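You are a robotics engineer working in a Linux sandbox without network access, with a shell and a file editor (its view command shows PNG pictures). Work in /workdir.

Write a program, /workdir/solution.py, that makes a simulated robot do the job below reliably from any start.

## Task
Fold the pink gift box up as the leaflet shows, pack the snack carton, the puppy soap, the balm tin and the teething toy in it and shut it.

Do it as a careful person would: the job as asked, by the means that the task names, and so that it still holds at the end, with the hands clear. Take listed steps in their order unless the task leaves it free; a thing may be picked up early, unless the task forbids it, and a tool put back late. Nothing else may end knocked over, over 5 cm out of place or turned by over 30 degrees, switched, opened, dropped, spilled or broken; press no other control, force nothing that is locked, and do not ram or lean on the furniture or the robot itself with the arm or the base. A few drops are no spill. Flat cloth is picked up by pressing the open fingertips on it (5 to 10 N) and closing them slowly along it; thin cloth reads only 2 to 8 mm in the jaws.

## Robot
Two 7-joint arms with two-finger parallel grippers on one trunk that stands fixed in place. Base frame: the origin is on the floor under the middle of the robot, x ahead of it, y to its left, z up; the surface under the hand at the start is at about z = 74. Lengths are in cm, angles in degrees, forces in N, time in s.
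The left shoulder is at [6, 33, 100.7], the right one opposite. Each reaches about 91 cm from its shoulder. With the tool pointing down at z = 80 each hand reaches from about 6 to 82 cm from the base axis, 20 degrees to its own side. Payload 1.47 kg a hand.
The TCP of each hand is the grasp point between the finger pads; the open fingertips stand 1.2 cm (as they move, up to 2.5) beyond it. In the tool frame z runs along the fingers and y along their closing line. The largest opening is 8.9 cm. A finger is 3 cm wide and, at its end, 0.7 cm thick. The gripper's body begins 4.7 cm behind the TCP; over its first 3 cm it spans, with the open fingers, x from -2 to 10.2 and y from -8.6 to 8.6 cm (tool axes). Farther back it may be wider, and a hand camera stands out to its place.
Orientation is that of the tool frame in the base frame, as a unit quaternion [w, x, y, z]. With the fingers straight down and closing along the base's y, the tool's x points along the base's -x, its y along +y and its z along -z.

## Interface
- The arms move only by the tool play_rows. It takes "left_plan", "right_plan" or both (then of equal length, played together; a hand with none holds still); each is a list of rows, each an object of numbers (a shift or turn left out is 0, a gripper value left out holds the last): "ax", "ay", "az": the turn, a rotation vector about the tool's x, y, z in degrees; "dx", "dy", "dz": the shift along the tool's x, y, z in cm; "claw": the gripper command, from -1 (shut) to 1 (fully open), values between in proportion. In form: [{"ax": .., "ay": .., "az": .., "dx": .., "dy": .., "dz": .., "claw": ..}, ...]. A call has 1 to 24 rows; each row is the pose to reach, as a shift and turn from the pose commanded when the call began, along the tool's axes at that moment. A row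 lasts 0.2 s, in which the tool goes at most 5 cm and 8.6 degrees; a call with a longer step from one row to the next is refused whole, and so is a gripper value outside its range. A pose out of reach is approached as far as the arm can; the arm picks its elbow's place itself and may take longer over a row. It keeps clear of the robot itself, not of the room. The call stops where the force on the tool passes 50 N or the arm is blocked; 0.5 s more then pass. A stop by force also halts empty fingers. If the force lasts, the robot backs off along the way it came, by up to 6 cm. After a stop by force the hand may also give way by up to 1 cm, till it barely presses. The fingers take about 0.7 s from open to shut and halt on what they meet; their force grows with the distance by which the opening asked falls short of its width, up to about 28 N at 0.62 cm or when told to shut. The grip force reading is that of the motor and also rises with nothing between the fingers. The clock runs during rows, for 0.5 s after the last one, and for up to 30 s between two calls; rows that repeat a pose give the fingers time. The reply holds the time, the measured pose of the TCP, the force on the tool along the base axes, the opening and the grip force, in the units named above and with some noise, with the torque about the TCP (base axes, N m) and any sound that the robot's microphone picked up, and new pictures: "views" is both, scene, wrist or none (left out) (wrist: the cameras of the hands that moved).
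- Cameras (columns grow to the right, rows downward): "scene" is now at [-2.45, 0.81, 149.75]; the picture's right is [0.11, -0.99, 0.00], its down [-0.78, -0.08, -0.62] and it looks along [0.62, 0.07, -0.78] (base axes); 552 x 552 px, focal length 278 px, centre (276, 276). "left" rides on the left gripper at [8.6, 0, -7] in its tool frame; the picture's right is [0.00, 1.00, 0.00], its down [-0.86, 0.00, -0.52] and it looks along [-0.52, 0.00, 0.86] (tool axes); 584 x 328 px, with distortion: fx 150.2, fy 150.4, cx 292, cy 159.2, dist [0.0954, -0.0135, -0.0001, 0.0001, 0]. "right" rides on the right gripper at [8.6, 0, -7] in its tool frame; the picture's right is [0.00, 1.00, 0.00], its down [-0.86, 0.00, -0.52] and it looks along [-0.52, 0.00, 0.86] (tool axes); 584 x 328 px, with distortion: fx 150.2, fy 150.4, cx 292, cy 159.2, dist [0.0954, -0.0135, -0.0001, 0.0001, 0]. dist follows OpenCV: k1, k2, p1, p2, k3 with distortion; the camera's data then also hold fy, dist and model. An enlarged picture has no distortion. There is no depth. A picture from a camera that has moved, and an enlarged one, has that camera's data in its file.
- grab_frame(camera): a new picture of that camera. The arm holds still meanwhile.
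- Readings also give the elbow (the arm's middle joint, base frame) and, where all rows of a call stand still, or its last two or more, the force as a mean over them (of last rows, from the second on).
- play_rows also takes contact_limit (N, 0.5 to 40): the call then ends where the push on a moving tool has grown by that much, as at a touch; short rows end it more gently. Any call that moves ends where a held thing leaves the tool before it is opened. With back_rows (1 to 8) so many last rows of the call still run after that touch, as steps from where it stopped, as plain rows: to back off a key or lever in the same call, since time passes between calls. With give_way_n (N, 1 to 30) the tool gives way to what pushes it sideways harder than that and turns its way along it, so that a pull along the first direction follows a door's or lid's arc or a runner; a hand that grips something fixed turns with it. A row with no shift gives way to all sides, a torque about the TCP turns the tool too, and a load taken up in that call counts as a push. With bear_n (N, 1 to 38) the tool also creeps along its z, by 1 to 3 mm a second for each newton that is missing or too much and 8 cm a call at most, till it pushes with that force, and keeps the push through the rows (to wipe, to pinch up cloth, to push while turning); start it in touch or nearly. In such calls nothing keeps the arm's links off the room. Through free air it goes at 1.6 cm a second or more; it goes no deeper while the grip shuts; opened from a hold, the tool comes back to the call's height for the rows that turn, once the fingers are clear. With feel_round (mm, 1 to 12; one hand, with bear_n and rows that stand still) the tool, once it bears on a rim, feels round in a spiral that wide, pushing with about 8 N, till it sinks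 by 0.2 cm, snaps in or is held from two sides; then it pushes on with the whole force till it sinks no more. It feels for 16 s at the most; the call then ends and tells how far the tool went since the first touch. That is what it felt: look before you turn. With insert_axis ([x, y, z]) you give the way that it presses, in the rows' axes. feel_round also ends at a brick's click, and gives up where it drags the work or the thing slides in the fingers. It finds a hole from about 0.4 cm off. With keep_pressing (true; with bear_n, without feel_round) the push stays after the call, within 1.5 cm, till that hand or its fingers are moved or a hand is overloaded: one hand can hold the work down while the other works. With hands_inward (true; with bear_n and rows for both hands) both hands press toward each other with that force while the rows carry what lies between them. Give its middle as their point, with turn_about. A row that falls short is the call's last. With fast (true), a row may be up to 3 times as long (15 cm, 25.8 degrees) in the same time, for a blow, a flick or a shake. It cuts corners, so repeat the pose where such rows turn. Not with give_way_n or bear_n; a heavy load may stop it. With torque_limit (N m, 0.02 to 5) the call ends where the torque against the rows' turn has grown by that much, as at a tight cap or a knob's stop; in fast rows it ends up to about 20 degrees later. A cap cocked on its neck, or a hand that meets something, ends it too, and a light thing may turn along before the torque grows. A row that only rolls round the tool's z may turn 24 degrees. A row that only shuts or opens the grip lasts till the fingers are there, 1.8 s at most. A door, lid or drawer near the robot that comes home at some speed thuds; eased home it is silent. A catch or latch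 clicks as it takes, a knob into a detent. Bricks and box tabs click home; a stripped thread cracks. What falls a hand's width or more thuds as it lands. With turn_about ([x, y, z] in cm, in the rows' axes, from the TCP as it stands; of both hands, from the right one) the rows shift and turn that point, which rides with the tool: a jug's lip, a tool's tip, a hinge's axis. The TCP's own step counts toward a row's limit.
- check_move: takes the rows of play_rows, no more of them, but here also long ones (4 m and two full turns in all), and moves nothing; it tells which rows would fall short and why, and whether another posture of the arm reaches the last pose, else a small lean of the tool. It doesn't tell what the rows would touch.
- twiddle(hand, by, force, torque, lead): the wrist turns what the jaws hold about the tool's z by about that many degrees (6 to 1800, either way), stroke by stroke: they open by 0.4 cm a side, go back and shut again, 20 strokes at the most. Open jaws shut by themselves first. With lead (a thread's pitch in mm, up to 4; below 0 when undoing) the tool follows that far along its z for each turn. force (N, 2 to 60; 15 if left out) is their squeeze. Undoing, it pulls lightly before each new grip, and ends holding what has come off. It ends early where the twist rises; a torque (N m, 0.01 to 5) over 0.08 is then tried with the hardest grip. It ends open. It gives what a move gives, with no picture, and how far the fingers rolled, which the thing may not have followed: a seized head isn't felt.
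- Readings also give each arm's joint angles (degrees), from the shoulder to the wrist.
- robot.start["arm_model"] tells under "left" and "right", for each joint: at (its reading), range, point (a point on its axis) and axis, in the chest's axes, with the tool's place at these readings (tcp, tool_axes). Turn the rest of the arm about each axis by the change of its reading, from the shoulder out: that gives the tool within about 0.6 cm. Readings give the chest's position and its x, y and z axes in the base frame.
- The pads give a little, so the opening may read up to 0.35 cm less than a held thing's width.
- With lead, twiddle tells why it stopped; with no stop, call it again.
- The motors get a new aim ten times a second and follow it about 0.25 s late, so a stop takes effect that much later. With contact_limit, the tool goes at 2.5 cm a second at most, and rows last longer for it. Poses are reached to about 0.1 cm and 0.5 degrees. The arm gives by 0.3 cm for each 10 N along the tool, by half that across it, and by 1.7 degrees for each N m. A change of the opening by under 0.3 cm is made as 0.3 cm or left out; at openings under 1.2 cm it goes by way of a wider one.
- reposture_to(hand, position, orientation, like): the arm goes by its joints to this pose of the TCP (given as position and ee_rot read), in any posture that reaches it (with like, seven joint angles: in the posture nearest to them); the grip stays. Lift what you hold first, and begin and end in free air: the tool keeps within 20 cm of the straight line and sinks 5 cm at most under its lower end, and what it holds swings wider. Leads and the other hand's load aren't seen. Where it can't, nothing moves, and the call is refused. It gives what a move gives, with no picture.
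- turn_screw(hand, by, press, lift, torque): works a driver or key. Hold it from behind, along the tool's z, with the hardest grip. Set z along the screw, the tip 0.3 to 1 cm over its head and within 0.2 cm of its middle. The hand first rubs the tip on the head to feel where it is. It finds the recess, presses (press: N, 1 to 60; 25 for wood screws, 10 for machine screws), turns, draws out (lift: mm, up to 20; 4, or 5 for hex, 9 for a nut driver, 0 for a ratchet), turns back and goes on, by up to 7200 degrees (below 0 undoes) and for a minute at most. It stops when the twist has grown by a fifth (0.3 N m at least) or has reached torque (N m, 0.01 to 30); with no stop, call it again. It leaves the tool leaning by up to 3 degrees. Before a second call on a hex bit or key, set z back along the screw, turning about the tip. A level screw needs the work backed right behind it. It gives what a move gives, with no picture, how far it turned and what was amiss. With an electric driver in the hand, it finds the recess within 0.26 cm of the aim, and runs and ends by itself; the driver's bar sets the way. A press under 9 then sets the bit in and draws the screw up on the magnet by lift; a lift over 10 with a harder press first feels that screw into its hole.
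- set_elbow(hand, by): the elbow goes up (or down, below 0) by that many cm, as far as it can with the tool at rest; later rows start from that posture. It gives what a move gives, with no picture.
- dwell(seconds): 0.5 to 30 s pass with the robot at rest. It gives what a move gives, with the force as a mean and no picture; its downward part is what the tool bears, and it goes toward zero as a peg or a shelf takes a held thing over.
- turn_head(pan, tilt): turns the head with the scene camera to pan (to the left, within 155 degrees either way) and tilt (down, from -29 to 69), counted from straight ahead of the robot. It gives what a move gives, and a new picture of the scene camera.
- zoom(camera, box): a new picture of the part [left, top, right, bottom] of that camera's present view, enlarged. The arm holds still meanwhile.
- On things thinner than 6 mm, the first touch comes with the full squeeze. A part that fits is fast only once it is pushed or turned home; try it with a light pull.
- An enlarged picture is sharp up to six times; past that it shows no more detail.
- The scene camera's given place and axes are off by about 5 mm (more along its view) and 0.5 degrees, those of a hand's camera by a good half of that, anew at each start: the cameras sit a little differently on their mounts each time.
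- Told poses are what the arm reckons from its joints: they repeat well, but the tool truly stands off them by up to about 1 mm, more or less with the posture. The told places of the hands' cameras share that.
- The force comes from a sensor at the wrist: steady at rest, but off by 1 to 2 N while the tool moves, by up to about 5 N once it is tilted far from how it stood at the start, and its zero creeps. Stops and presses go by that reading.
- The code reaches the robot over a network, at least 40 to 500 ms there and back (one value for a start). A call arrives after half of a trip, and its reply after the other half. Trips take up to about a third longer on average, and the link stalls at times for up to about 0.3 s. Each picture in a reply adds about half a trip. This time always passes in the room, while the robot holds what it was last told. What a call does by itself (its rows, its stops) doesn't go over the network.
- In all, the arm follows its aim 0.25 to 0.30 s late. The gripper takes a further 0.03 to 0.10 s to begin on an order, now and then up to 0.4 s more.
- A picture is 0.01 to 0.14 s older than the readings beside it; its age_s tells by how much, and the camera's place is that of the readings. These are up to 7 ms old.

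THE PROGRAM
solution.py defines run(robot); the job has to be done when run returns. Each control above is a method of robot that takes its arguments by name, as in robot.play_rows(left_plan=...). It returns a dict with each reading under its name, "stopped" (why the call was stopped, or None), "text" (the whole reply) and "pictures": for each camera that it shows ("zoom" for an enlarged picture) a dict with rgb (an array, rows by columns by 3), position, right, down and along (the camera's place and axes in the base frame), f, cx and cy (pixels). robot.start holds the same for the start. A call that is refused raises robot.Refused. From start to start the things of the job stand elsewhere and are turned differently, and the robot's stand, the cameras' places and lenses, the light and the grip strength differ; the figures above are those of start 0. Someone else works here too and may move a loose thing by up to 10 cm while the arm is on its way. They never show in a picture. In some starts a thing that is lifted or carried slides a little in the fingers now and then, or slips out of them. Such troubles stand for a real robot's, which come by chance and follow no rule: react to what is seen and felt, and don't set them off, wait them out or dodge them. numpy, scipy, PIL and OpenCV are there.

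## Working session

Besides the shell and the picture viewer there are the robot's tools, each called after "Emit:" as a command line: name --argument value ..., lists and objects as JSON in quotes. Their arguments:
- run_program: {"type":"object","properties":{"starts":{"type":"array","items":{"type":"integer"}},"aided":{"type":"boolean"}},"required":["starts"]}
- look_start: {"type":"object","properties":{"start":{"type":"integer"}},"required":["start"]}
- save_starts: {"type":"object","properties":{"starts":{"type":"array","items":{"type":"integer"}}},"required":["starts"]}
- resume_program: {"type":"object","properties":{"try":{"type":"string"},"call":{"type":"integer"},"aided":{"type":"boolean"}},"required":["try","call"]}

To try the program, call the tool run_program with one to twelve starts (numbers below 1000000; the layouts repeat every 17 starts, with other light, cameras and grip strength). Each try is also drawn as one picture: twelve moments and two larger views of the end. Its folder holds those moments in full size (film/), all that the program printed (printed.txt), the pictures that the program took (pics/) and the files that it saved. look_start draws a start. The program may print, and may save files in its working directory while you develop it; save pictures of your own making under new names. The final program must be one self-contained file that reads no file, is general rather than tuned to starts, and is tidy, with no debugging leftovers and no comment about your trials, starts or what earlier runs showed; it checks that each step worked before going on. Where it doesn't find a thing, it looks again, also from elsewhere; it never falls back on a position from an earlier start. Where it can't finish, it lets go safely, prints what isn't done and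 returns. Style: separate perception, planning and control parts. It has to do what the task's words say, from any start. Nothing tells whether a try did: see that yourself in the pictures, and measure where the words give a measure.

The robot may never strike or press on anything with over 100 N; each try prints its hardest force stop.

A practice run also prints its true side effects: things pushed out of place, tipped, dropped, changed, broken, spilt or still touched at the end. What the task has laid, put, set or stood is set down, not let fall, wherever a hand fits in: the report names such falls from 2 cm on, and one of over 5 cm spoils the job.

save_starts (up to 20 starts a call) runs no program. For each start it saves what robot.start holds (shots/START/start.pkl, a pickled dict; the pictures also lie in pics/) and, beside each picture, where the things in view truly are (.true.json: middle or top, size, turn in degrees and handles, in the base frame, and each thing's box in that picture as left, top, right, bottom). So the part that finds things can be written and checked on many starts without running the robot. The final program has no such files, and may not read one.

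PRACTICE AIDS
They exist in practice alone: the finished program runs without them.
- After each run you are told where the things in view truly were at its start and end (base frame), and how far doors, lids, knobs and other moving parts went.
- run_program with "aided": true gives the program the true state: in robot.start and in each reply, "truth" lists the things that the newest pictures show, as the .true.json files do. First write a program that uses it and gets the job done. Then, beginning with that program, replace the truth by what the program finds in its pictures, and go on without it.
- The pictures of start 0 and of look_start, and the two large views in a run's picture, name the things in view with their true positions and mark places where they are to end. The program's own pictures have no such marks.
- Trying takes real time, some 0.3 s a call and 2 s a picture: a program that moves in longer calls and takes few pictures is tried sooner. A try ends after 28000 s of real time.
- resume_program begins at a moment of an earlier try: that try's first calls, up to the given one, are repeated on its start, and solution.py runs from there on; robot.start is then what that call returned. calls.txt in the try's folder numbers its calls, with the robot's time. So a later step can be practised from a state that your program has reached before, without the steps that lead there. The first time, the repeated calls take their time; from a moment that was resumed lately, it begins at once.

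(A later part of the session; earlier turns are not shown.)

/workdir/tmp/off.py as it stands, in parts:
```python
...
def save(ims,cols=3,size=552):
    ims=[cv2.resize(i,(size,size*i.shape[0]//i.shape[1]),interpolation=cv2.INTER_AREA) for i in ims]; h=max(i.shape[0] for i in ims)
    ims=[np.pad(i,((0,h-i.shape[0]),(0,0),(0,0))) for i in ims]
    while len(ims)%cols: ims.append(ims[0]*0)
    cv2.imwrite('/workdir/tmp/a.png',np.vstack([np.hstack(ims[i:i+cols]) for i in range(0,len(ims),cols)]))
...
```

View /workdir/tmp/s204.png

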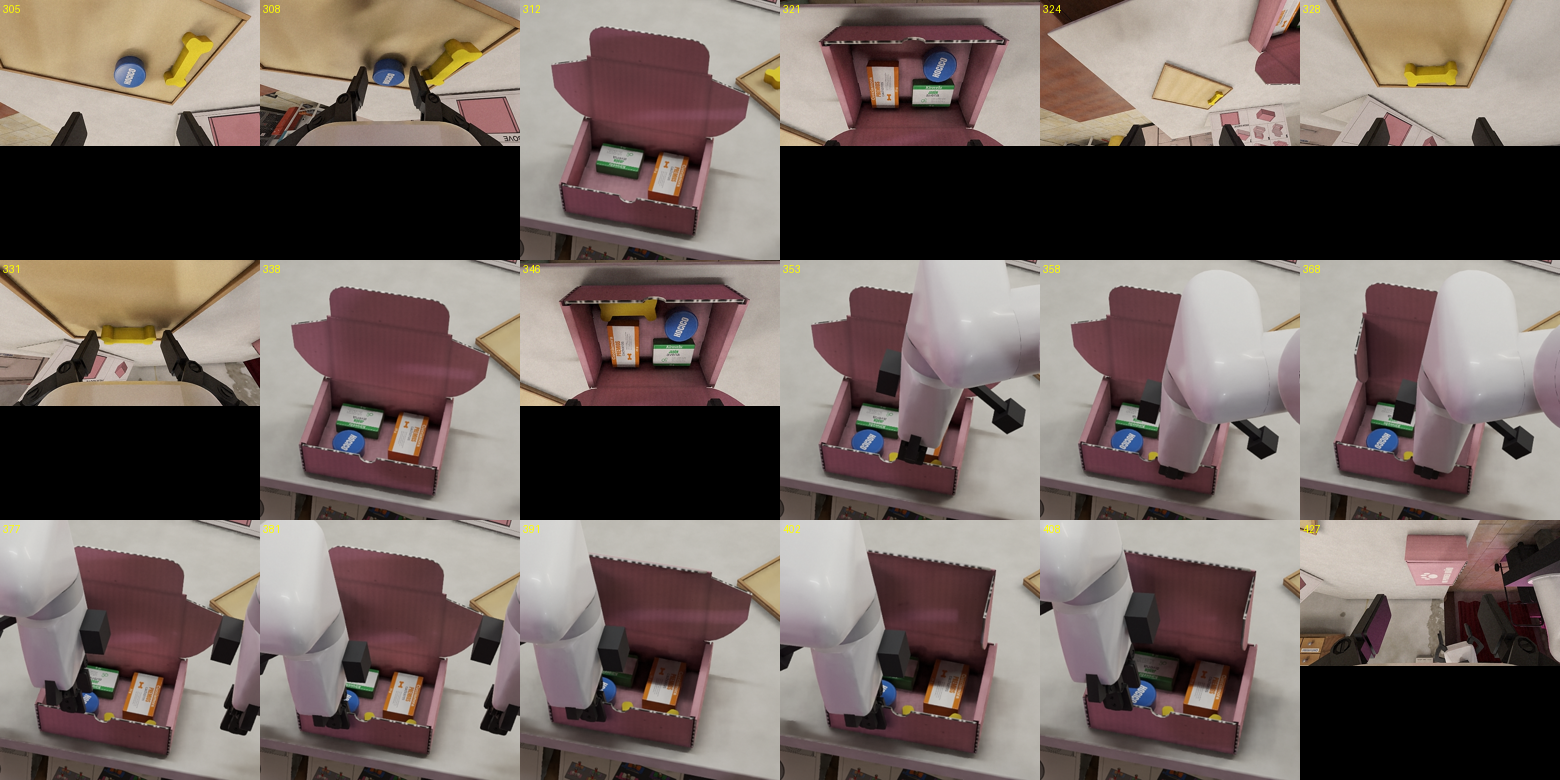

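View /workdir/tmp/s208.png

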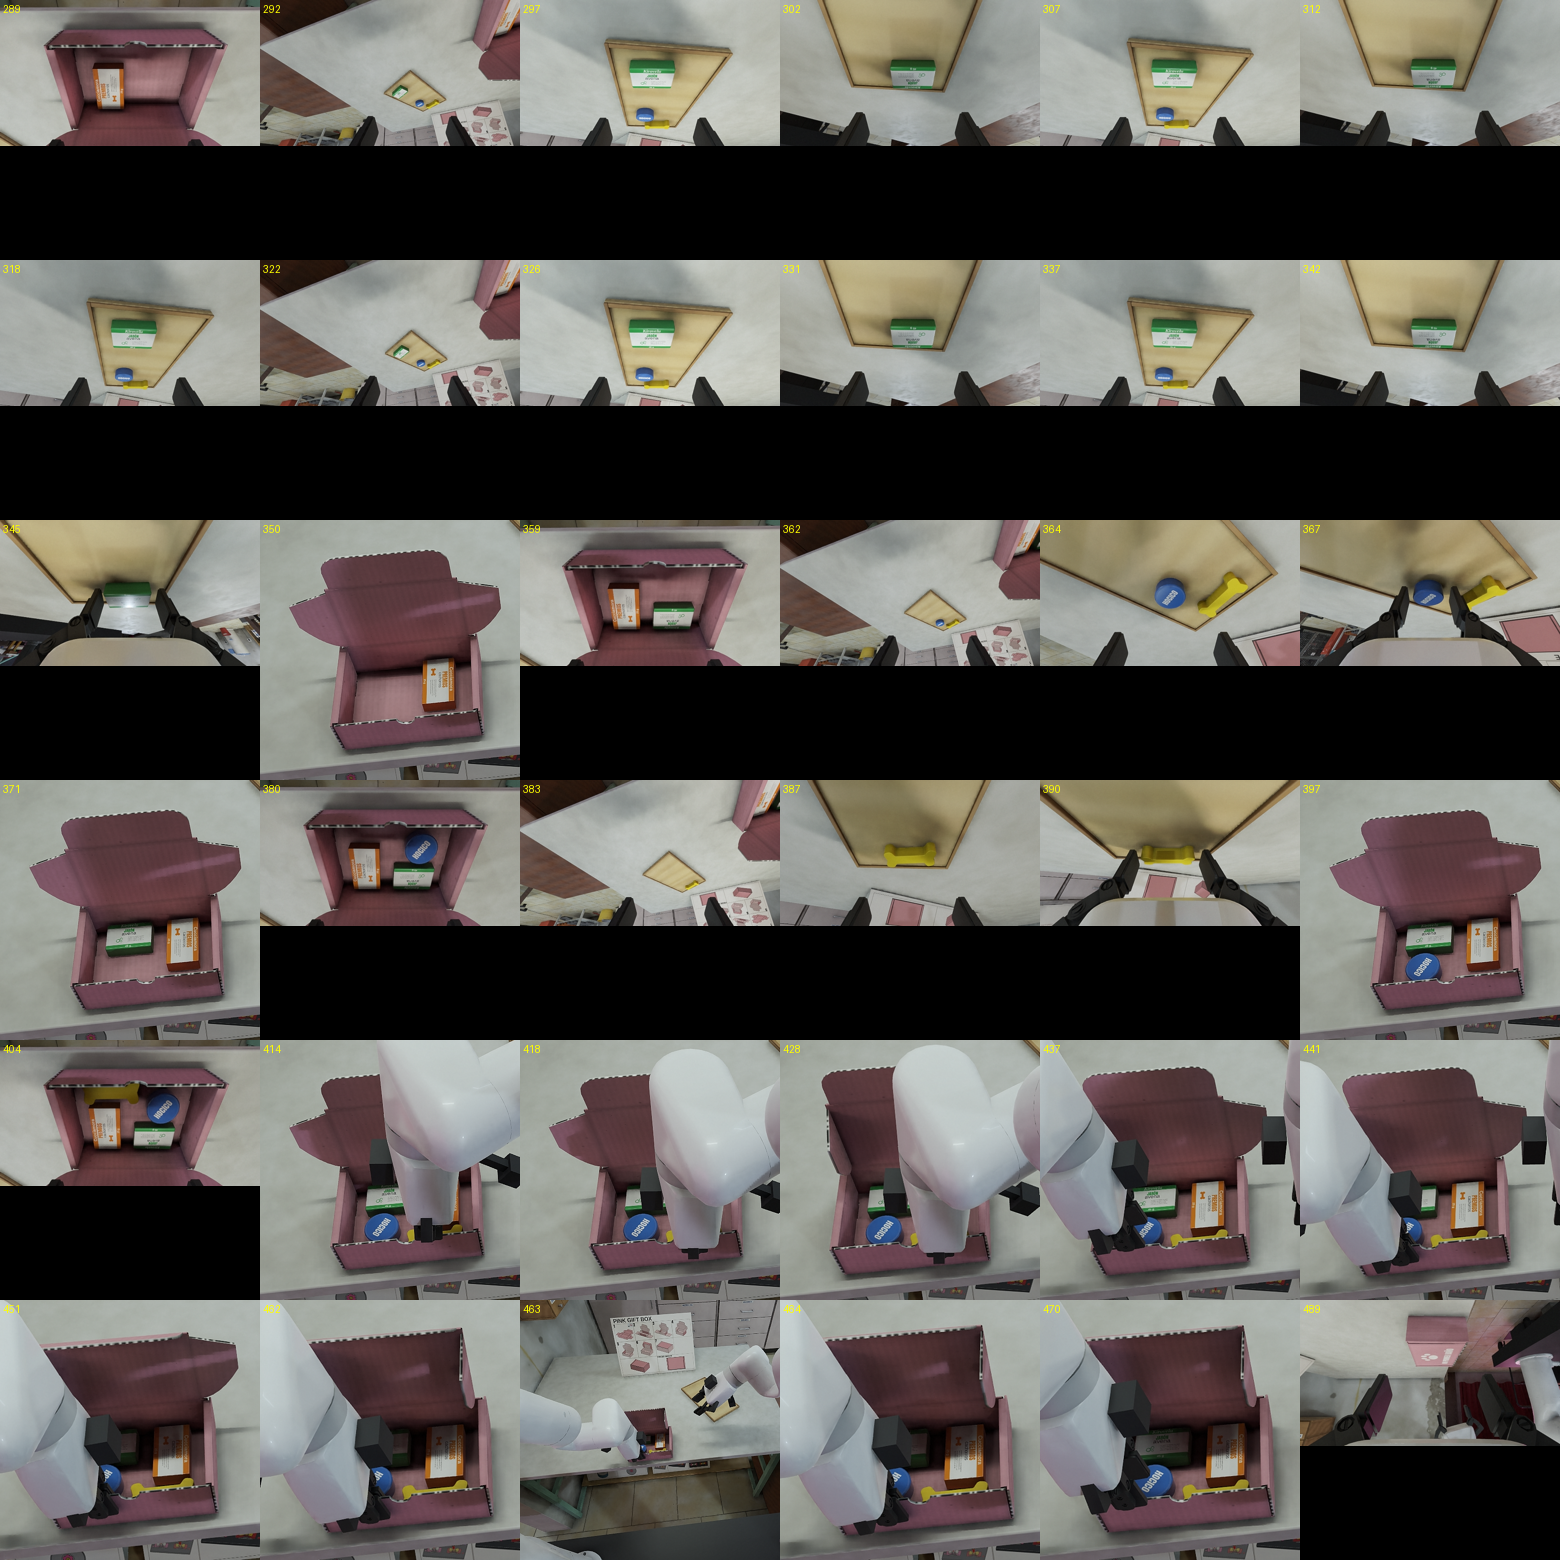

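```bash
cd /workdir; ls src; grep -n "^def \|^class \|    def " solution.py | sed -n 1,260p
```

```text
a_geometry.py
b_models.py
c_perception.py
e_planning.py
g_control.py
h_run.py
32:class Unfinished(Exception):
36:def vec(*values):
40:def norm(v):
44:def unit(v):
48:def sin(angle):
52:def cos(angle):
56:def bearing(v):
60:def wrap(angle, period=360):
64:def sweep(first, last, step):
69:def rot(axis, angle):
75:def to_turn(R):
79:def from_turn(turn):
83:def shifted(pose, *by):
87:def interpolate(last, way, step, turn):
101:class Frame:
104:    def __init__(self, x, y, yaw, z=TABLE):
107:    def place(self):
110:    def moved(self, u, v):
113:    def to_base(self, points):
116:    def to_local(self, points):
119:    def pose_to_base(self, pose):
122:    def pose_to_local(self, pose):
139:def cut_blank():
141:    def both_halves(half):
169:class Blank:
174:    def __init__(self):
192:    def _cells(self, points):
196:    def panel_at(self, points):
201:    def carried_by(self, name):
210:class Box(Frame):
213:    def __init__(self, state):
224:    def __getitem__(self, name):
227:    def changed(self, changes):
230:    def loose_creases(self):
235:    def turn(self, directions, owners):
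238:    def carry(self, points, owners):
242:    def outlines(self):
246:    def depth(self, eye, rays):
264:def oblong(length, width):
268:def disc(radius, centre=(0, 0)):
282:def tip_depth(w):
287:def tip_corners(w=0, fingers=(1, -1)):
294:def chain(a, b, radius):
299:def hand_hull(pose):
300:    def on_hand(*point):
312:class Arm:
315:    def __init__(self, side, model, chest):
321:    def forward(self, joints):
331:    def solve(self, pose, joints, margin):
344:    def _solutions(self, pose, elbows, wrists, margin):
351:    def reaches(self, pose):
355:    def posture(self, pose):
357:        def strain(q):
363:    def forearm_hull(self, joints):
372:def hue_and_vividness(rgb):
379:def sample(image, pixels, outside=np.nan):
383:def find_falls(image, pixels, directions, reach):
398:class Chart:
401:    def __init__(self, x_range, y_range, z=TABLE, cell=0.5):
407:    def around(cls, point, radius, cell):
411:    def part(self, point, radius):
415:    def covers(self, points, margin):
418:    def pixels(self, points):
421:    def show(self, view, image):
424:    def read(self, view, image):
428:    def distances(self, mask):
432:    def draw(self, polygons):
439:class Camera:
442:    def __init__(self, name, picture, play):
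448:    def balance(self, colours):
456:    def window(self, points, margin):
466:class View:
469:    def __init__(self, camera, picture, hull):
480:    def pose(self):
484:    def project(self, points):
489:    def drop(self, points, z=TABLE):
494:    def scale(self, points):
499:    def shows(self, points):
514:class Edges:
517:    def __init__(self, box, view, panels=None):
537:    def match(self, reach):
542:    def misfit(self, box):
546:    def support(self, reach):
551:def robust_step(misfit, values, spread):
562:def fit_box(box, views, panels=None, calibrate=False):
569:    def build(values):
574:    def misfit(values):
585:def agreement(box, view):
591:def scan_crease(box, view, name):
593:    def merit(angle):
601:def measure_box(box, view, unknown):
611:def looks_shut(box, view):
618:def match_shape(evidence, chart, centre, radius, yaws, draw):
634:def search_box(box, view):
636:    def draw(patch, yaw):
645:def surface_around(view, point):
656:def find_good(good, view, chart, surface=None):
665:    def fit(place, reach, cell, yaws):
666:        def draw(patch, yaw):
698:def find_table_edge(view):
716:def chart_table_top(view, edge):
726:class Clutter:
729:    def __init__(self, view, box, edge):
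741:    def distance(self, points):
755:def plan_work_place(edge, clutter):
762:def plan_slide(start, goal, edge, clutter):
769:    def frame(point, turned):
772:    def route(spot, rate):
789:def leaning(toward_u, toward_v, camera):
795:def outward(side):
799:def tips_at(point, R, w=0, spot=(0, 0, 0)):
804:def touching_spot(R, corners, normal, softness=0.03):
810:def tips_against(point, normal, R):
815:def holding_pose(side, u, v, w=0):
820:def back_lift_pose(box, angle, aside=0):
831:def back_press_pose(angle, radius=4.6):
839:def front_wall_pose(box, angle):
853:def back_ear_pose(side, angle):
863:def front_ear_pose(side, angle):
877:def side_wall_top(side, v, raised):
881:def side_roll_pose(side, v, raised, rolled, lean, radius=None, lean_v=0, w=4.5, top=None):
887:    def direction(angle):
910:def side_raise_pose(side, v, raised, lean, lean_v):
916:def side_pinch_pose(side):
920:def front_pinch_pose(side):
924:def with_lid(box, pose):
931:def flap_pose(angle, w=0):
938:def wing_pose(side, angle):
948:def lid_grip_pose(lid, flap, lean, w=None, gap=0.1, radius=3.2):
962:def lid_press_pose(lid):
968:def backstop_pose():
983:def grip_pose(camera, w, pitch, roll):
989:def laying_pose(slot):
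993:def fingers_clear(grip, neighbours):
1002:def plan_grip(slot, place, neighbours, arm):
1007:    def oddness(choice):
1021:def plan_pull(point, neighbours, box):
1023:    def room(pull):
1030:def gap_to_box(box, poses):
1037:def plan_room(box, grip):
1039:    def gap(shift):
1046:def via_points(start, goal, box, neighbours, shoulder):
1048:    def cost(via):
1057:def plan_carry(start, wrist, box, neighbours, arm):
1062:    def swing(point):
1082:class Hand:
1085:    def __init__(self, link, side):
1091:    def reading(self, what):
1094:    def pose(self):
1098:    def joints(self):
1101:    def hull(self):
1104:    def resync(self):
1108:    def _encode(self, row):
1113:    def move(self, way, step=4.0, turn=7.5, carrying=False, **options):
1131:    def shift(self, by, **options):
1134:    def set_opening(self, w):
1138:    def withdraw(self, distance):
1142:    def rise_to(self, height):
1147:    def bear(self, force, direction=-Z, way=(Pose(),) * 4, **options):
1151:    def hold_down(self, force):
1154:    def travel(self, goal, **options):
1165:    def reposture(self, goal):
1178:    def untwist(self):
1185:class Link:
1188:    def __init__(self, robot):
1196:    def call(self, control, **arguments):
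1203:    def wait(self, seconds):
1206:    def look(self, name, points, margin=3):
1219:class Bench:
1222:    def __init__(self, link):
1226:    def move(self, side, *way, **options):
1229:    def travel(self, side, pose):
1232:    def reposture(self, side, pose):
1235:    def shift(self, side, *by, **options):
1238:    def pose(self, side):
1241:    def park(self, side, height=16):
1246:    def stand_aside(self):
1252:    def look_at_table(self, camera='scene'):
1255:    def track(self, *unknown, camera='scene'):
1260:        def measure(guess):
1274:    def hover(self, side, pose):
1283:    def ease(self, side, *way):
1292:    def in_place(self, slack=1):
1296:    def pinch_front(self, side):
1305:    def release_front(self, side):
1310:    def drag_box(self, place):
1315:    def bring_box(self, place):
1324:    def realign(self, slack):
1326:        def fetch():
1333:    def let_go(self):
1341:    def survey(self):
1357:    def calibrate(self):
1380:def insist(what, step, tries=3):
1386:class Folder:
1389:    def __init__(self, bench):
1392:    def slide_blank(self):
1417:    def hold(self, side, u, v, w=0, above=10):
1419:        def press():
1429:    def lid_end(self, angle, aside=0):
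1432:    def start_back_wall(self):
1455:    def set_back_wall(self, overfold=160):
1469:    def set_front_wall(self, overfold=164):
1474:        def pose(angle):
1489:    def fold_ear(self, side, end, overfold=150):
1493:        def pose(angle):
1510:    def straighten_back_wall(self):
1519:    def touch_side_edge(self, side, v):
1535:    def roll_side(self, side):
1539:        def roll(v, *stations, **options):
1558:    def lock_side(self, side):
1580:    def pinch_side(self, side):
1585:    def run(self):
1628:class Packer:
1631:    def __init__(self, bench):
1635:    def search(self, good):
1649:    def sight(self, good, point, surface=None):
1654:    def approach(self, slot, found):
1673:    def pull_clear(self, slot, found):
1683:    def holds(self):
1686:    def has_moved(self, found):
1695:    def pick(self, found, grip):
1707:    def carry(self, way):
1710:    def lay(self, slot):
1732:    def put_aside(self):
1739:    def is_packed(self, good):
1748:    def pack(self, good, attempt):
1763:    def run(self):
1771:class Closer:
1774:    def __init__(self, bench):
1777:    def hold_front(self, side):
1783:    def fold_wing(self, side):
1787:        def pose(angle):
1804:    def fold_flap(self):
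1808:        def pose(angle, w=0):
1824:    def back_up(self):
1832:    def tuck_flap(self):
1851:    def press_lid(self):
1856:    def is_shut(self):
1866:    def shut_lid(self):
1880:    def run(self):
1895:def run(robot):
```

```bash
cd /workdir; sed -n 255,315p runs/063_start208/calls.txt
```

```text
255 682.2 s play_rows
256 684.0 s play_rows
257 684.4 s zoom
258 686.0 s play_rows
259 690.3 s reposture_to
260 691.7 s play_rows
261 693.6 s play_rows
262 694.0 s zoom
263 695.8 s play_rows
264 700.0 s reposture_to
265 701.3 s play_rows
266 703.3 s play_rows
267 703.6 s zoom
268 705.2 s play_rows
269 709.5 s reposture_to
270 711.0 s play_rows
271 712.8 s play_rows
272 713.1 s zoom
273 714.8 s play_rows
274 720.7 s play_rows
275 726.0 s play_rows
276 726.5 s zoom
277 733.2 s reposture_to
278 734.7 s play_rows
279 736.7 s play_rows
280 737.1 s zoom
281 738.7 s play_rows
282 742.9 s reposture_to
283 744.5 s play_rows
284 747.0 s play_rows
285 747.5 s zoom
286 749.1 s play_rows
287 754.2 s reposture_to
288 755.6 s play_rows
289 757.5 s play_rows
290 757.9 s zoom
291 760.4 s play_rows
292 765.4 s reposture_to
293 766.8 s play_rows
294 769.5 s play_rows
295 769.9 s zoom
296 772.7 s play_rows
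297 775.6 s play_rows
298 776.1 s zoom
299 777.8 s play_rows
300 779.3 s play_rows
301 785.1 s play_rows
302 787.6 s play_rows
303 788.1 s zoom
304 792.9 s play_rows
305 798.7 s play_rows
306 800.6 s play_rows
307 803.0 s play_rows
308 804.7 s play_rows
309 806.2 s play_rows
310 807.7 s play_rows
311 808.1 s zoom
312 809.7 s play_rows
313 812.5 s play_rows
314 813.0 s zoom
315 817.1 s play_rows
```

```bash
cd /workdir; sed -n 615,697p solution.py; sed -n 972,1080p solution.py; sed -n 1625,1770p solution.py
```

```text
    return shut['lid'] > 86 and agreement(shut, view) > 0.75 and found > 0.7 * max(count, 15)


def match_shape(evidence, chart, centre, radius, yaws, draw):
    """Slide and turn a shape that stands at centre over a chart, till it covers the positive evidence.

    Gives how well it does (about 1 at best) and its place.
    """
    patch = Chart.around(centre, radius, chart.cell)
    rim, results = np.ones([2 * round(0.07 * radius / chart.cell) + 1] * 2, np.uint8), []
    for yaw in yaws:
        weights = draw(patch, yaw).astype(np.float32)
        template = np.where(weights > 0, weights, -np.sign(cv2.dilate(weights, rim)))
        _, merit, _, (column, row) = cv2.minMaxLoc(cv2.matchTemplate(evidence, template, cv2.TM_CCORR))
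        results.append((merit, np.abs(template).sum(), chart.x[row, column], chart.y[row, column], yaw))
    merit, area, x, y, yaw = max(results)
    return merit / max(area, 1), Frame(x + radius, y + radius, yaw, centre[2])


def search_box(box, view):
    """Look all over the table for the outline of the box, folded as it is."""
    def draw(patch, yaw):
        return patch.draw(map(view.drop, box.changed({'yaw': yaw}).outlines()))

    chart = Chart((0, 130), (-50, 90))
    evidence = chart.read(view, 2 * view.pink - 1)
    _, found = match_shape(evidence, chart, box.origin, 35, range(-270, 90, 4), draw)
    return box.changed(found.place())


def surface_around(view, point):
    """What a thing lies on, by the colour next to it."""
    ring = point + np.column_stack([disc(4), np.zeros(24)])
    pixels = view.project(ring[view.shows(ring)])
    colours = np.column_stack([sample(view.rgb[..., channel], pixels) for channel in range(3)])
    hue, vividness = hue_and_vividness(colours[colours.max(axis=1) > 55])
    votes = {'table': vividness < 0.04, 'board': (np.abs(hue + 68) < 22) & (vividness > 0.05),
             'box': (np.abs(hue - 20) < 30) & (vividness > 0.05)}
    return max(votes, key=lambda name: votes[name].sum())


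def find_good(good, view, chart, surface=None):
    """Find a good within a chart by its colour, and fit its outline; None if it isn't there."""
    hue, vividness = hue_and_vividness(view.rgb)
    light = view.rgb.max(axis=2)
    vivid = vividness > np.interp(light, [70, 125], good.vividness)
    own = (hue > good.hues[0]) & (hue < good.hues[1]) & vivid & (light > 20)
    label = good.labelled & ((vividness < 0.06) | (np.abs(hue - good.pale_hue) < 24)) & (light > 55)
    kinds = [own, label & (vividness > 0.1) & (light > 125), label]

    def fit(place, reach, cell, yaws):
        def draw(patch, yaw):
            """The sides, which have no label, count twice."""
            frame = Frame(*centre[:2], yaw, centre[2])
            prisms = [view.drop(frame.to_base([[(*corner, z) for corner in part] for z in (0, good.height)]),
                                centre[2])[..., :2].astype(np.float32) for part in good.parts]
            whole = patch.draw(cv2.convexHull(np.vstack(prism))[:, 0] for prism in prisms)
            return 2 * whole - whole * patch.draw(top for _, top in prisms)

        on = surface or surface_around(view, place)
        centre = view.drop(place, SURFACES[on])
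        around = Chart.around(centre, 6.5 + reach, cell)
        # A white label stands out from the board and from the box, but not from the table.
        evidence = around.read(view, np.select(kinds, [2.5, 2, -0.3] if on == 'table' else [1, 0.5, 0.5], -1))
        evidence *= chart.covers(around.points, 1.5)
        return Sighting(good, *match_shape(evidence, around, centre, 6.5, yaws, draw), on)

    spots = chart.read(view, own)
    near, wide = (cv2.GaussianBlur(spots, (0, 0), spread / chart.cell, borderType=cv2.BORDER_CONSTANT)
                  for spread in (2, 6))
    density = near - 2.5 * wide
    candidates = []
    while density.max() > 0.015 and len(candidates) < 6:
        peak = chart.points.reshape(-1, 3)[density.argmax()]
        density[norm(chart.points - peak) < 7] = 0
        candidates.append(fit(peak, 3, 0.2, range(0, 180, 10)))
    candidates.sort(key=lambda found: -found.merit)
    refined = [fit(found.frame.origin, 1, 0.07, found.frame.yaw + np.arange(-10.5, 11, 1.5))
               for found in candidates[:2]]
    best = max(refined, key=lambda found: found.merit, default=None)
    return best if best and best.merit > 0.2 else None




# Where each good lies in the box: one layer, clear of the lid's wings and flap. The jaws close along u,
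# at the bearing 'across' in the good's own frame (None: any). The hand pitches toward its camera, away
# from the open lid, and rolls away from the nearer side wall.
Slot = namedtuple('Slot', 'u v across width pitch roll')
SLOTS = {CARTON.name: Slot(3.3, 1.9, 90, 4.2, 22, -7), SOAP.name: Slot(-3.2, 3.4, 0, 6, 25, 10),
         TIN.name: Slot(-3.9, -1.2, None, 4.4, 14, 12), TOY.name: Slot(2.7, -3.5, 0, 7, 5, -9)}
BESIDE_BOX, LAYING_WRIST, JAW_PLAY = vec(26, -2, 0), -130, 1.6


def grip_pose(camera, w, pitch, roll):
    """The hand round a good that touches the ground at the origin."""
    R = rot(Z, camera) @ rot(-X, roll) @ leaning(pitch, 0, 0)
    return tips_at((0.45 - (tip_corners(w) @ R[2]).min()) * Z, R, w)


def laying_pose(slot):
    return shifted(grip_pose(-90, slot.width, slot.pitch, slot.roll), slot.u, slot.v, 2 * HALF_CARD)


def fingers_clear(grip, neighbours):
    """Whether the opened fingers get down beside the neighbouring goods."""
    w = min(OPEN, grip.w + JAW_PLAY)
    corners = grip.p + (tip_corners(w) + tip_depth(w) * Z) @ grip.R.T
    return all(cv2.pointPolygonTest(part.astype(np.float32), corner[:2], True) < -0.3
               for other in neighbours for corner in other.frame.to_local(corners)
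               for part in other.good.parts)


def plan_grip(slot, place, neighbours, arm):
    """The most regular free grip on a good that the arm reaches, also from above; None if there is none."""
    reach = bearing(place.origin - arm.points[0]) - place.yaw
    cameras = reach + np.arange(80, 231, 30) if slot.across is None else [slot.across + 90, slot.across - 90]

    def oddness(choice):
        camera, twist, pitch, roll = choice
        wrist = np.interp((camera + twist - reach) % 360, [0, 100, 130, 155, 180, 220], [4, 3, 0, 0, 14, 5])
        return abs(twist) + 0.5 * abs(pitch) + 1.5 * abs(roll) + wrist

    choices = itertools.product(cameras, (0, -8, 8), (0, -10, 10, 20, 28), (0, -7, 7, -14, 14))
    for camera, twist, pitch, roll in sorted(choices, key=oddness):
        grip = place.pose_to_base(grip_pose(camera + twist, slot.width, slot.pitch + pitch, roll))
        free = not slot.width or fingers_clear(grip, neighbours)
        if free and arm.reaches(shifted(grip, 0, 0, 7)) and arm.reaches(grip):
            return grip
    return None


def plan_pull(point, neighbours, box):
    """A short pull that takes a good away from its neighbours, and toward the side of the box."""
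    def room(pull):
        nearest = min((norm(point + pull - other.frame.origin) for other in neighbours), default=0)
        return min(nearest, 11) - 0.2 * norm(point + pull - box.to_base(BESIDE_BOX + 5 * Y))

    return max((vec(*step, 0) for step in disc(3.5)), key=room)


def gap_to_box(box, poses):
    """How near the hand comes to the box in these poses."""
    points = box.carry(BLANK.points, BLANK.owners)[::3, None]
    balls = np.vstack([hand_hull(pose) for pose in poses])
    return (norm(points - balls[:, :3]) - balls[:, 3]).min()


def plan_room(box, grip):
    """How far the box has to go to the left for the hand to get down to a grip."""
    def gap(shift):
        return min(0.5, gap_to_box(box.changed(box.moved(-shift, 0).place()), descent))

    descent = [shifted(grip, 0, 0, height)._replace(w=OPEN) for height in (0, 7, 14)]
    return max(range(0, 15, 2), key=gap)


def via_points(start, goal, box, neighbours, shoulder):
    """Points to go by beside the box; those of short ways that don't lead over other goods come first."""
    def cost(via):
        way = np.vstack([np.linspace(end, via, int(norm(via - end)) + 1) for end in (start, goal)])
        gaps = np.array([norm((way - other.frame.origin)[:, :2]) for other in neighbours])
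        return norm(via - start) + norm(goal - via) + np.maximum(0, 7 - gaps).sum()

    detours = box.to_base(list(itertools.product(range(25, 44, 2), range(0, 36, 2), [goal[2] - TABLE])))
    return sorted([(start + goal) / 2, *detours[norm(detours - shoulder) < norm(start - shoulder)]], key=cost)


def plan_carry(start, wrist, box, neighbours, arm):
    """A low way to the side of the box on which a good stays level and the hand keeps off the lid.

    The good turns to the box's heading mostly at the end, the way round that the wrist's range allows.
    """
    def swing(point):
        return bearing(point - arm.points[0]) - bearing(start.p - arm.points[0])

    goal = box.to_base(BESIDE_BOX + max(start.p[2] - TABLE, 6.3) * Z)
    roughly = wrist - LAYING_WRIST
    turn = roughly + wrap(box.yaw - 90 - bearing(np.cross(Z, start.R[:, 1])) - swing(goal) - roughly)
    turning = [Pose(goal, rot(Z, swing(goal) + angle) @ start.R) for angle in sweep(turn / 4, turn, 30)]
    ways, enough = {}, min(1, gap_to_box(box, [start]))
    for via in via_points(start.p, goal, box, neighbours, arm.points[0]):
        way = [Pose(via, rot(Z, swing(via) + turn / 8) @ start.R), *turning]
        ways.setdefault(gap_to_box(box, interpolate(start, way[:2], 1.5, 8)).round(1), way)
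        if max(ways) >= enough:
            break
    return ways[max(ways)]


# ======================================================================================================
# Control
# ======================================================================================================
        bench.track()


class Packer:
    """Lays the goods into the open box with the right hand."""

    def __init__(self, bench):
        self.bench, self.hand, self.link = bench, bench.hands[RIGHT], bench.link
        self.waiting, self.neighbours, self.visited = [CARTON, SOAP, TIN, TOY], [], []

    def search(self, good):
        """Look for a good and its waiting neighbours from the hand, then from the head."""
        bench, chart = self.bench, self.bench.table_top
        self.hand.rise_to(22)
        self.hand.travel(Pose(vec(bench.edge.origin[0] + 8, -14, TABLE + 24), leaning(-25, 0, 165), OPEN))
        self.hand.untwist()
        view = self.link.look('right', chart.points[chart.y < 5])
        seen = [find_good(good, view, chart)]
        self.neighbours = list(filter(None, (find_good(other, view, chart) for other in self.waiting)))
        if not seen[0] or seen[0].merit < 0.35:
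            bench.stand_aside()
            seen.append(find_good(good, bench.look_at_table(), chart))
        return max(filter(None, seen), key=lambda found: found.merit, default=None)

    def sight(self, good, point, surface=None):
        """Look for a good near a point, from the hand."""
        view = self.link.look('right', point[None], 10)
        return find_good(good, view, self.bench.table_top.part(point, 15), surface)

    def approach(self, slot, found):
        """Go above a good till it is seen where it was thought to be; gives that sighting and the grip."""
        for attempt in range(5):
            grip = found and plan_grip(slot, found.frame, self.neighbours, self.hand.arm)
            if not grip:
                break
            shift = plan_room(self.bench.box, grip)
            if shift:
                self.bench.bring_box(self.bench.box.moved(-shift - 1, 0))
            above = shifted(grip, 0, 0, 7)._replace(w=OPEN)
            if attempt and norm(above.p - self.hand.pose().p) < 0.6:
                return found, grip
            if norm(to_turn(above.R.T @ self.hand.aim.R)) > 30:
                self.hand.rise_to(18)
                self.hand.reposture(shifted(above, -5, 0, 7))
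            self.hand.travel(above)
            found = self.sight(found.good, found.frame.origin + Z)
        return found, None

    def pull_clear(self, slot, found):
        """Drag a good that can't be gripped a little way, under the shut fingertips."""
        hand = self.hand
        found, touch = self.approach(slot._replace(across=None, width=0, pitch=10), found)
        if touch:
            hand.set_opening(0)
            hand.move([touch], step=0.4, contact_limit=2)
            pull = plan_pull(found.frame.origin, self.neighbours, self.bench.box)
            hand.bear(4, way=[Pose(), Pose(), shifted(hand.aim, *pull)], step=0.4)

    def holds(self):
        return self.hand.reading('gripper_force') > 2.5

    def has_moved(self, found):
        """Look between the fingers; but if the good is then seen at the same place from above, trust that."""
        place = found.frame.origin
        if any(norm(place - earlier) < 0.7 for earlier in self.visited):
            return False
        self.visited.append(place)
        now = self.sight(found.good, place + Z, found.on)
        return now is not None and norm(now.frame.origin - place) > 1.5

    def pick(self, found, grip):
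        """Grip a good lightly, if it still lies where the fingers come down."""
        hand, wide = self.hand, min(OPEN, grip.w + JAW_PLAY)
        hand.move([shifted(grip, 0, 0, 4)._replace(w=wide)])
        hand.move([grip._replace(w=wide)], step=0.4, contact_limit=4)
        if hand.pose().p[2] < grip.p[2] + 0.7 and not self.has_moved(found):
            w = hand.set_opening(grip.w - 0.35)
            if self.holds() and abs(w - grip.w) < 0.45:
                return True
        hand.set_opening(wide)
        return False

    def carry(self, way):
        return self.hand.move(way, step=2, turn=6, carrying=True) and self.holds()

    def lay(self, slot):
        """Carry a good low to the side of the box, lift it over the wall and set it down."""
        bench, hand, goal = self.bench, self.hand, laying_pose(slot)._replace(w=None)
        if not hand.shift(2.8 * Z, step=1, carrying=True):
            return False
        if not self.carry(plan_carry(hand.aim, hand.joints()[6], bench.box, self.neighbours, hand.arm)):
            return False
        bench.track()
        way = [goal._replace(p=vec(17, -2, goal.p[2] + 4)), goal._replace(p=vec(15, -2, goal.p[2] + 7.5))]
        for inward in (0, 0.8, 1.6):
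            spot = shifted(goal, *(-inward * unit(vec(slot.u, slot.v, 0))))
            if not self.carry(map(bench.box.pose_to_base, [*way, shifted(spot, 0, -0.3, 7.5)])):
                return False
            descent = shifted(spot, 0, -0.3, 2.6), shifted(spot, 0, 0, 2.3), shifted(spot, 0, 0, -0.15)
            bench.move(RIGHT, *descent, step=0.3, contact_limit=2, carrying=True)
            if bench.pose(RIGHT).p[2] < goal.p[2] + 3.3:
                hand.move([Pose(w=w) for w in sweep(slot.width, slot.width + 0.7, 0.35)])
                bench.shift(RIGHT, -np.sign(slot.u) * 0.3, 0, 3, step=1)
                return True
            way = [shifted(spot, 0, -0.3, 7.5)]
        return False

    def put_aside(self):
        """Set a good that is still in the hand down beside the box."""
        hand, height = self.hand, self.hand.aim.p[2] - TABLE
        hand.move([Pose(self.bench.box.to_base(BESIDE_BOX + height * Z))], step=2)
        hand.shift((2 - height) * Z, step=0.4, contact_limit=2)
        hand.set_opening(OPEN)

    def is_packed(self, good):
        bench, above = self.bench, Pose(vec(1, -1, 16), leaning(0, -10, -90), OPEN)
        self.hand.rise_to(14)
        if bench.pose(RIGHT).p[0] > 10:
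            bench.travel(RIGHT, shifted(above, 27, -2, 4))
        bench.move(RIGHT, above)
        found = self.sight(good, bench.box.to_base(1.3 * Z))
        return found is not None and found.on == 'box' and norm(found.frame.origin - bench.box.origin) < 9

    def pack(self, good, attempt):
        slot = SLOTS[good.name]
        found = self.search(good)
        self.bench.realign(10)
        if found and found.on != 'box':
            if attempt % 4 == 3 or not plan_grip(slot, found.frame, self.neighbours, self.hand.arm):
                self.pull_clear(slot, found)
                return False
            found, grip = self.approach(slot, found)
            if not (grip and self.pick(found, grip) and self.lay(slot)):
                if self.holds():
                    self.put_aside()
                return False
        return self.is_packed(good)

    def run(self):
        while self.waiting:
            good, attempts = self.waiting.pop(0), itertools.count()
            insist(f'pack the {good.name}', lambda: self.pack(good, next(attempts)), 10)
        self.bench.shift(RIGHT, 20, -3, 0)
        self.bench.park(RIGHT)
```

```bash
cd /workdir; cat > tmp/sheet2.py <<'E'
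import sys,glob,os
from PIL import Image, ImageDraw
run=sys.argv[1]; out=sys.argv[2]
fs=sorted(glob.glob(f'runs/{run}/pics/*_zoom.png'))
if len(sys.argv)>3: fs=fs[int(sys.argv[3]):int(sys.argv[4])]
W=150; cols=11; rows=(len(fs)+cols-1)//cols
S=Image.new('RGB',(W*cols,W*rows))
for i,f in enumerate(fs):
    im=Image.open(f).convert('RGB'); im.thumbnail((W,W)); ImageDraw.Draw(im).text((3,3),os.path.basename(f)[:3],fill=(0,0,255))
    S.paste(im,(W*(i%cols),W*(i//cols)))
S.save(out)
E
for s in 205 214 210 207; do python3 tmp/sheet2.py 063_start$s tmp/s$s.png; done; for s in runs/063*; do echo $s $(tail -1 $s/calls.txt) $(ls $s/pics/*zoom.png | wc -l); done
```

```text
runs/063_start204 377 989.4 s play_rows 65
runs/063_start205 420 1004.4 s play_rows 80
runs/063_start206 378 838.6 s play_rows 68
runs/063_start207 388 953.3 s play_rows 68
runs/063_start208 436 1120.3 s play_rows 79
runs/063_start209 383 825.7 s play_rows 68
runs/063_start210 399 1011.7 s play_rows 76
runs/063_start211 374 842.8 s play_rows 67
runs/063_start212 369 929.8 s play_rows 65
runs/063_start213 375 831.3 s play_rows 65
runs/063_start214 406 910.9 s play_rows 77
runs/063_start215 374 860.5 s play_rows 65
```

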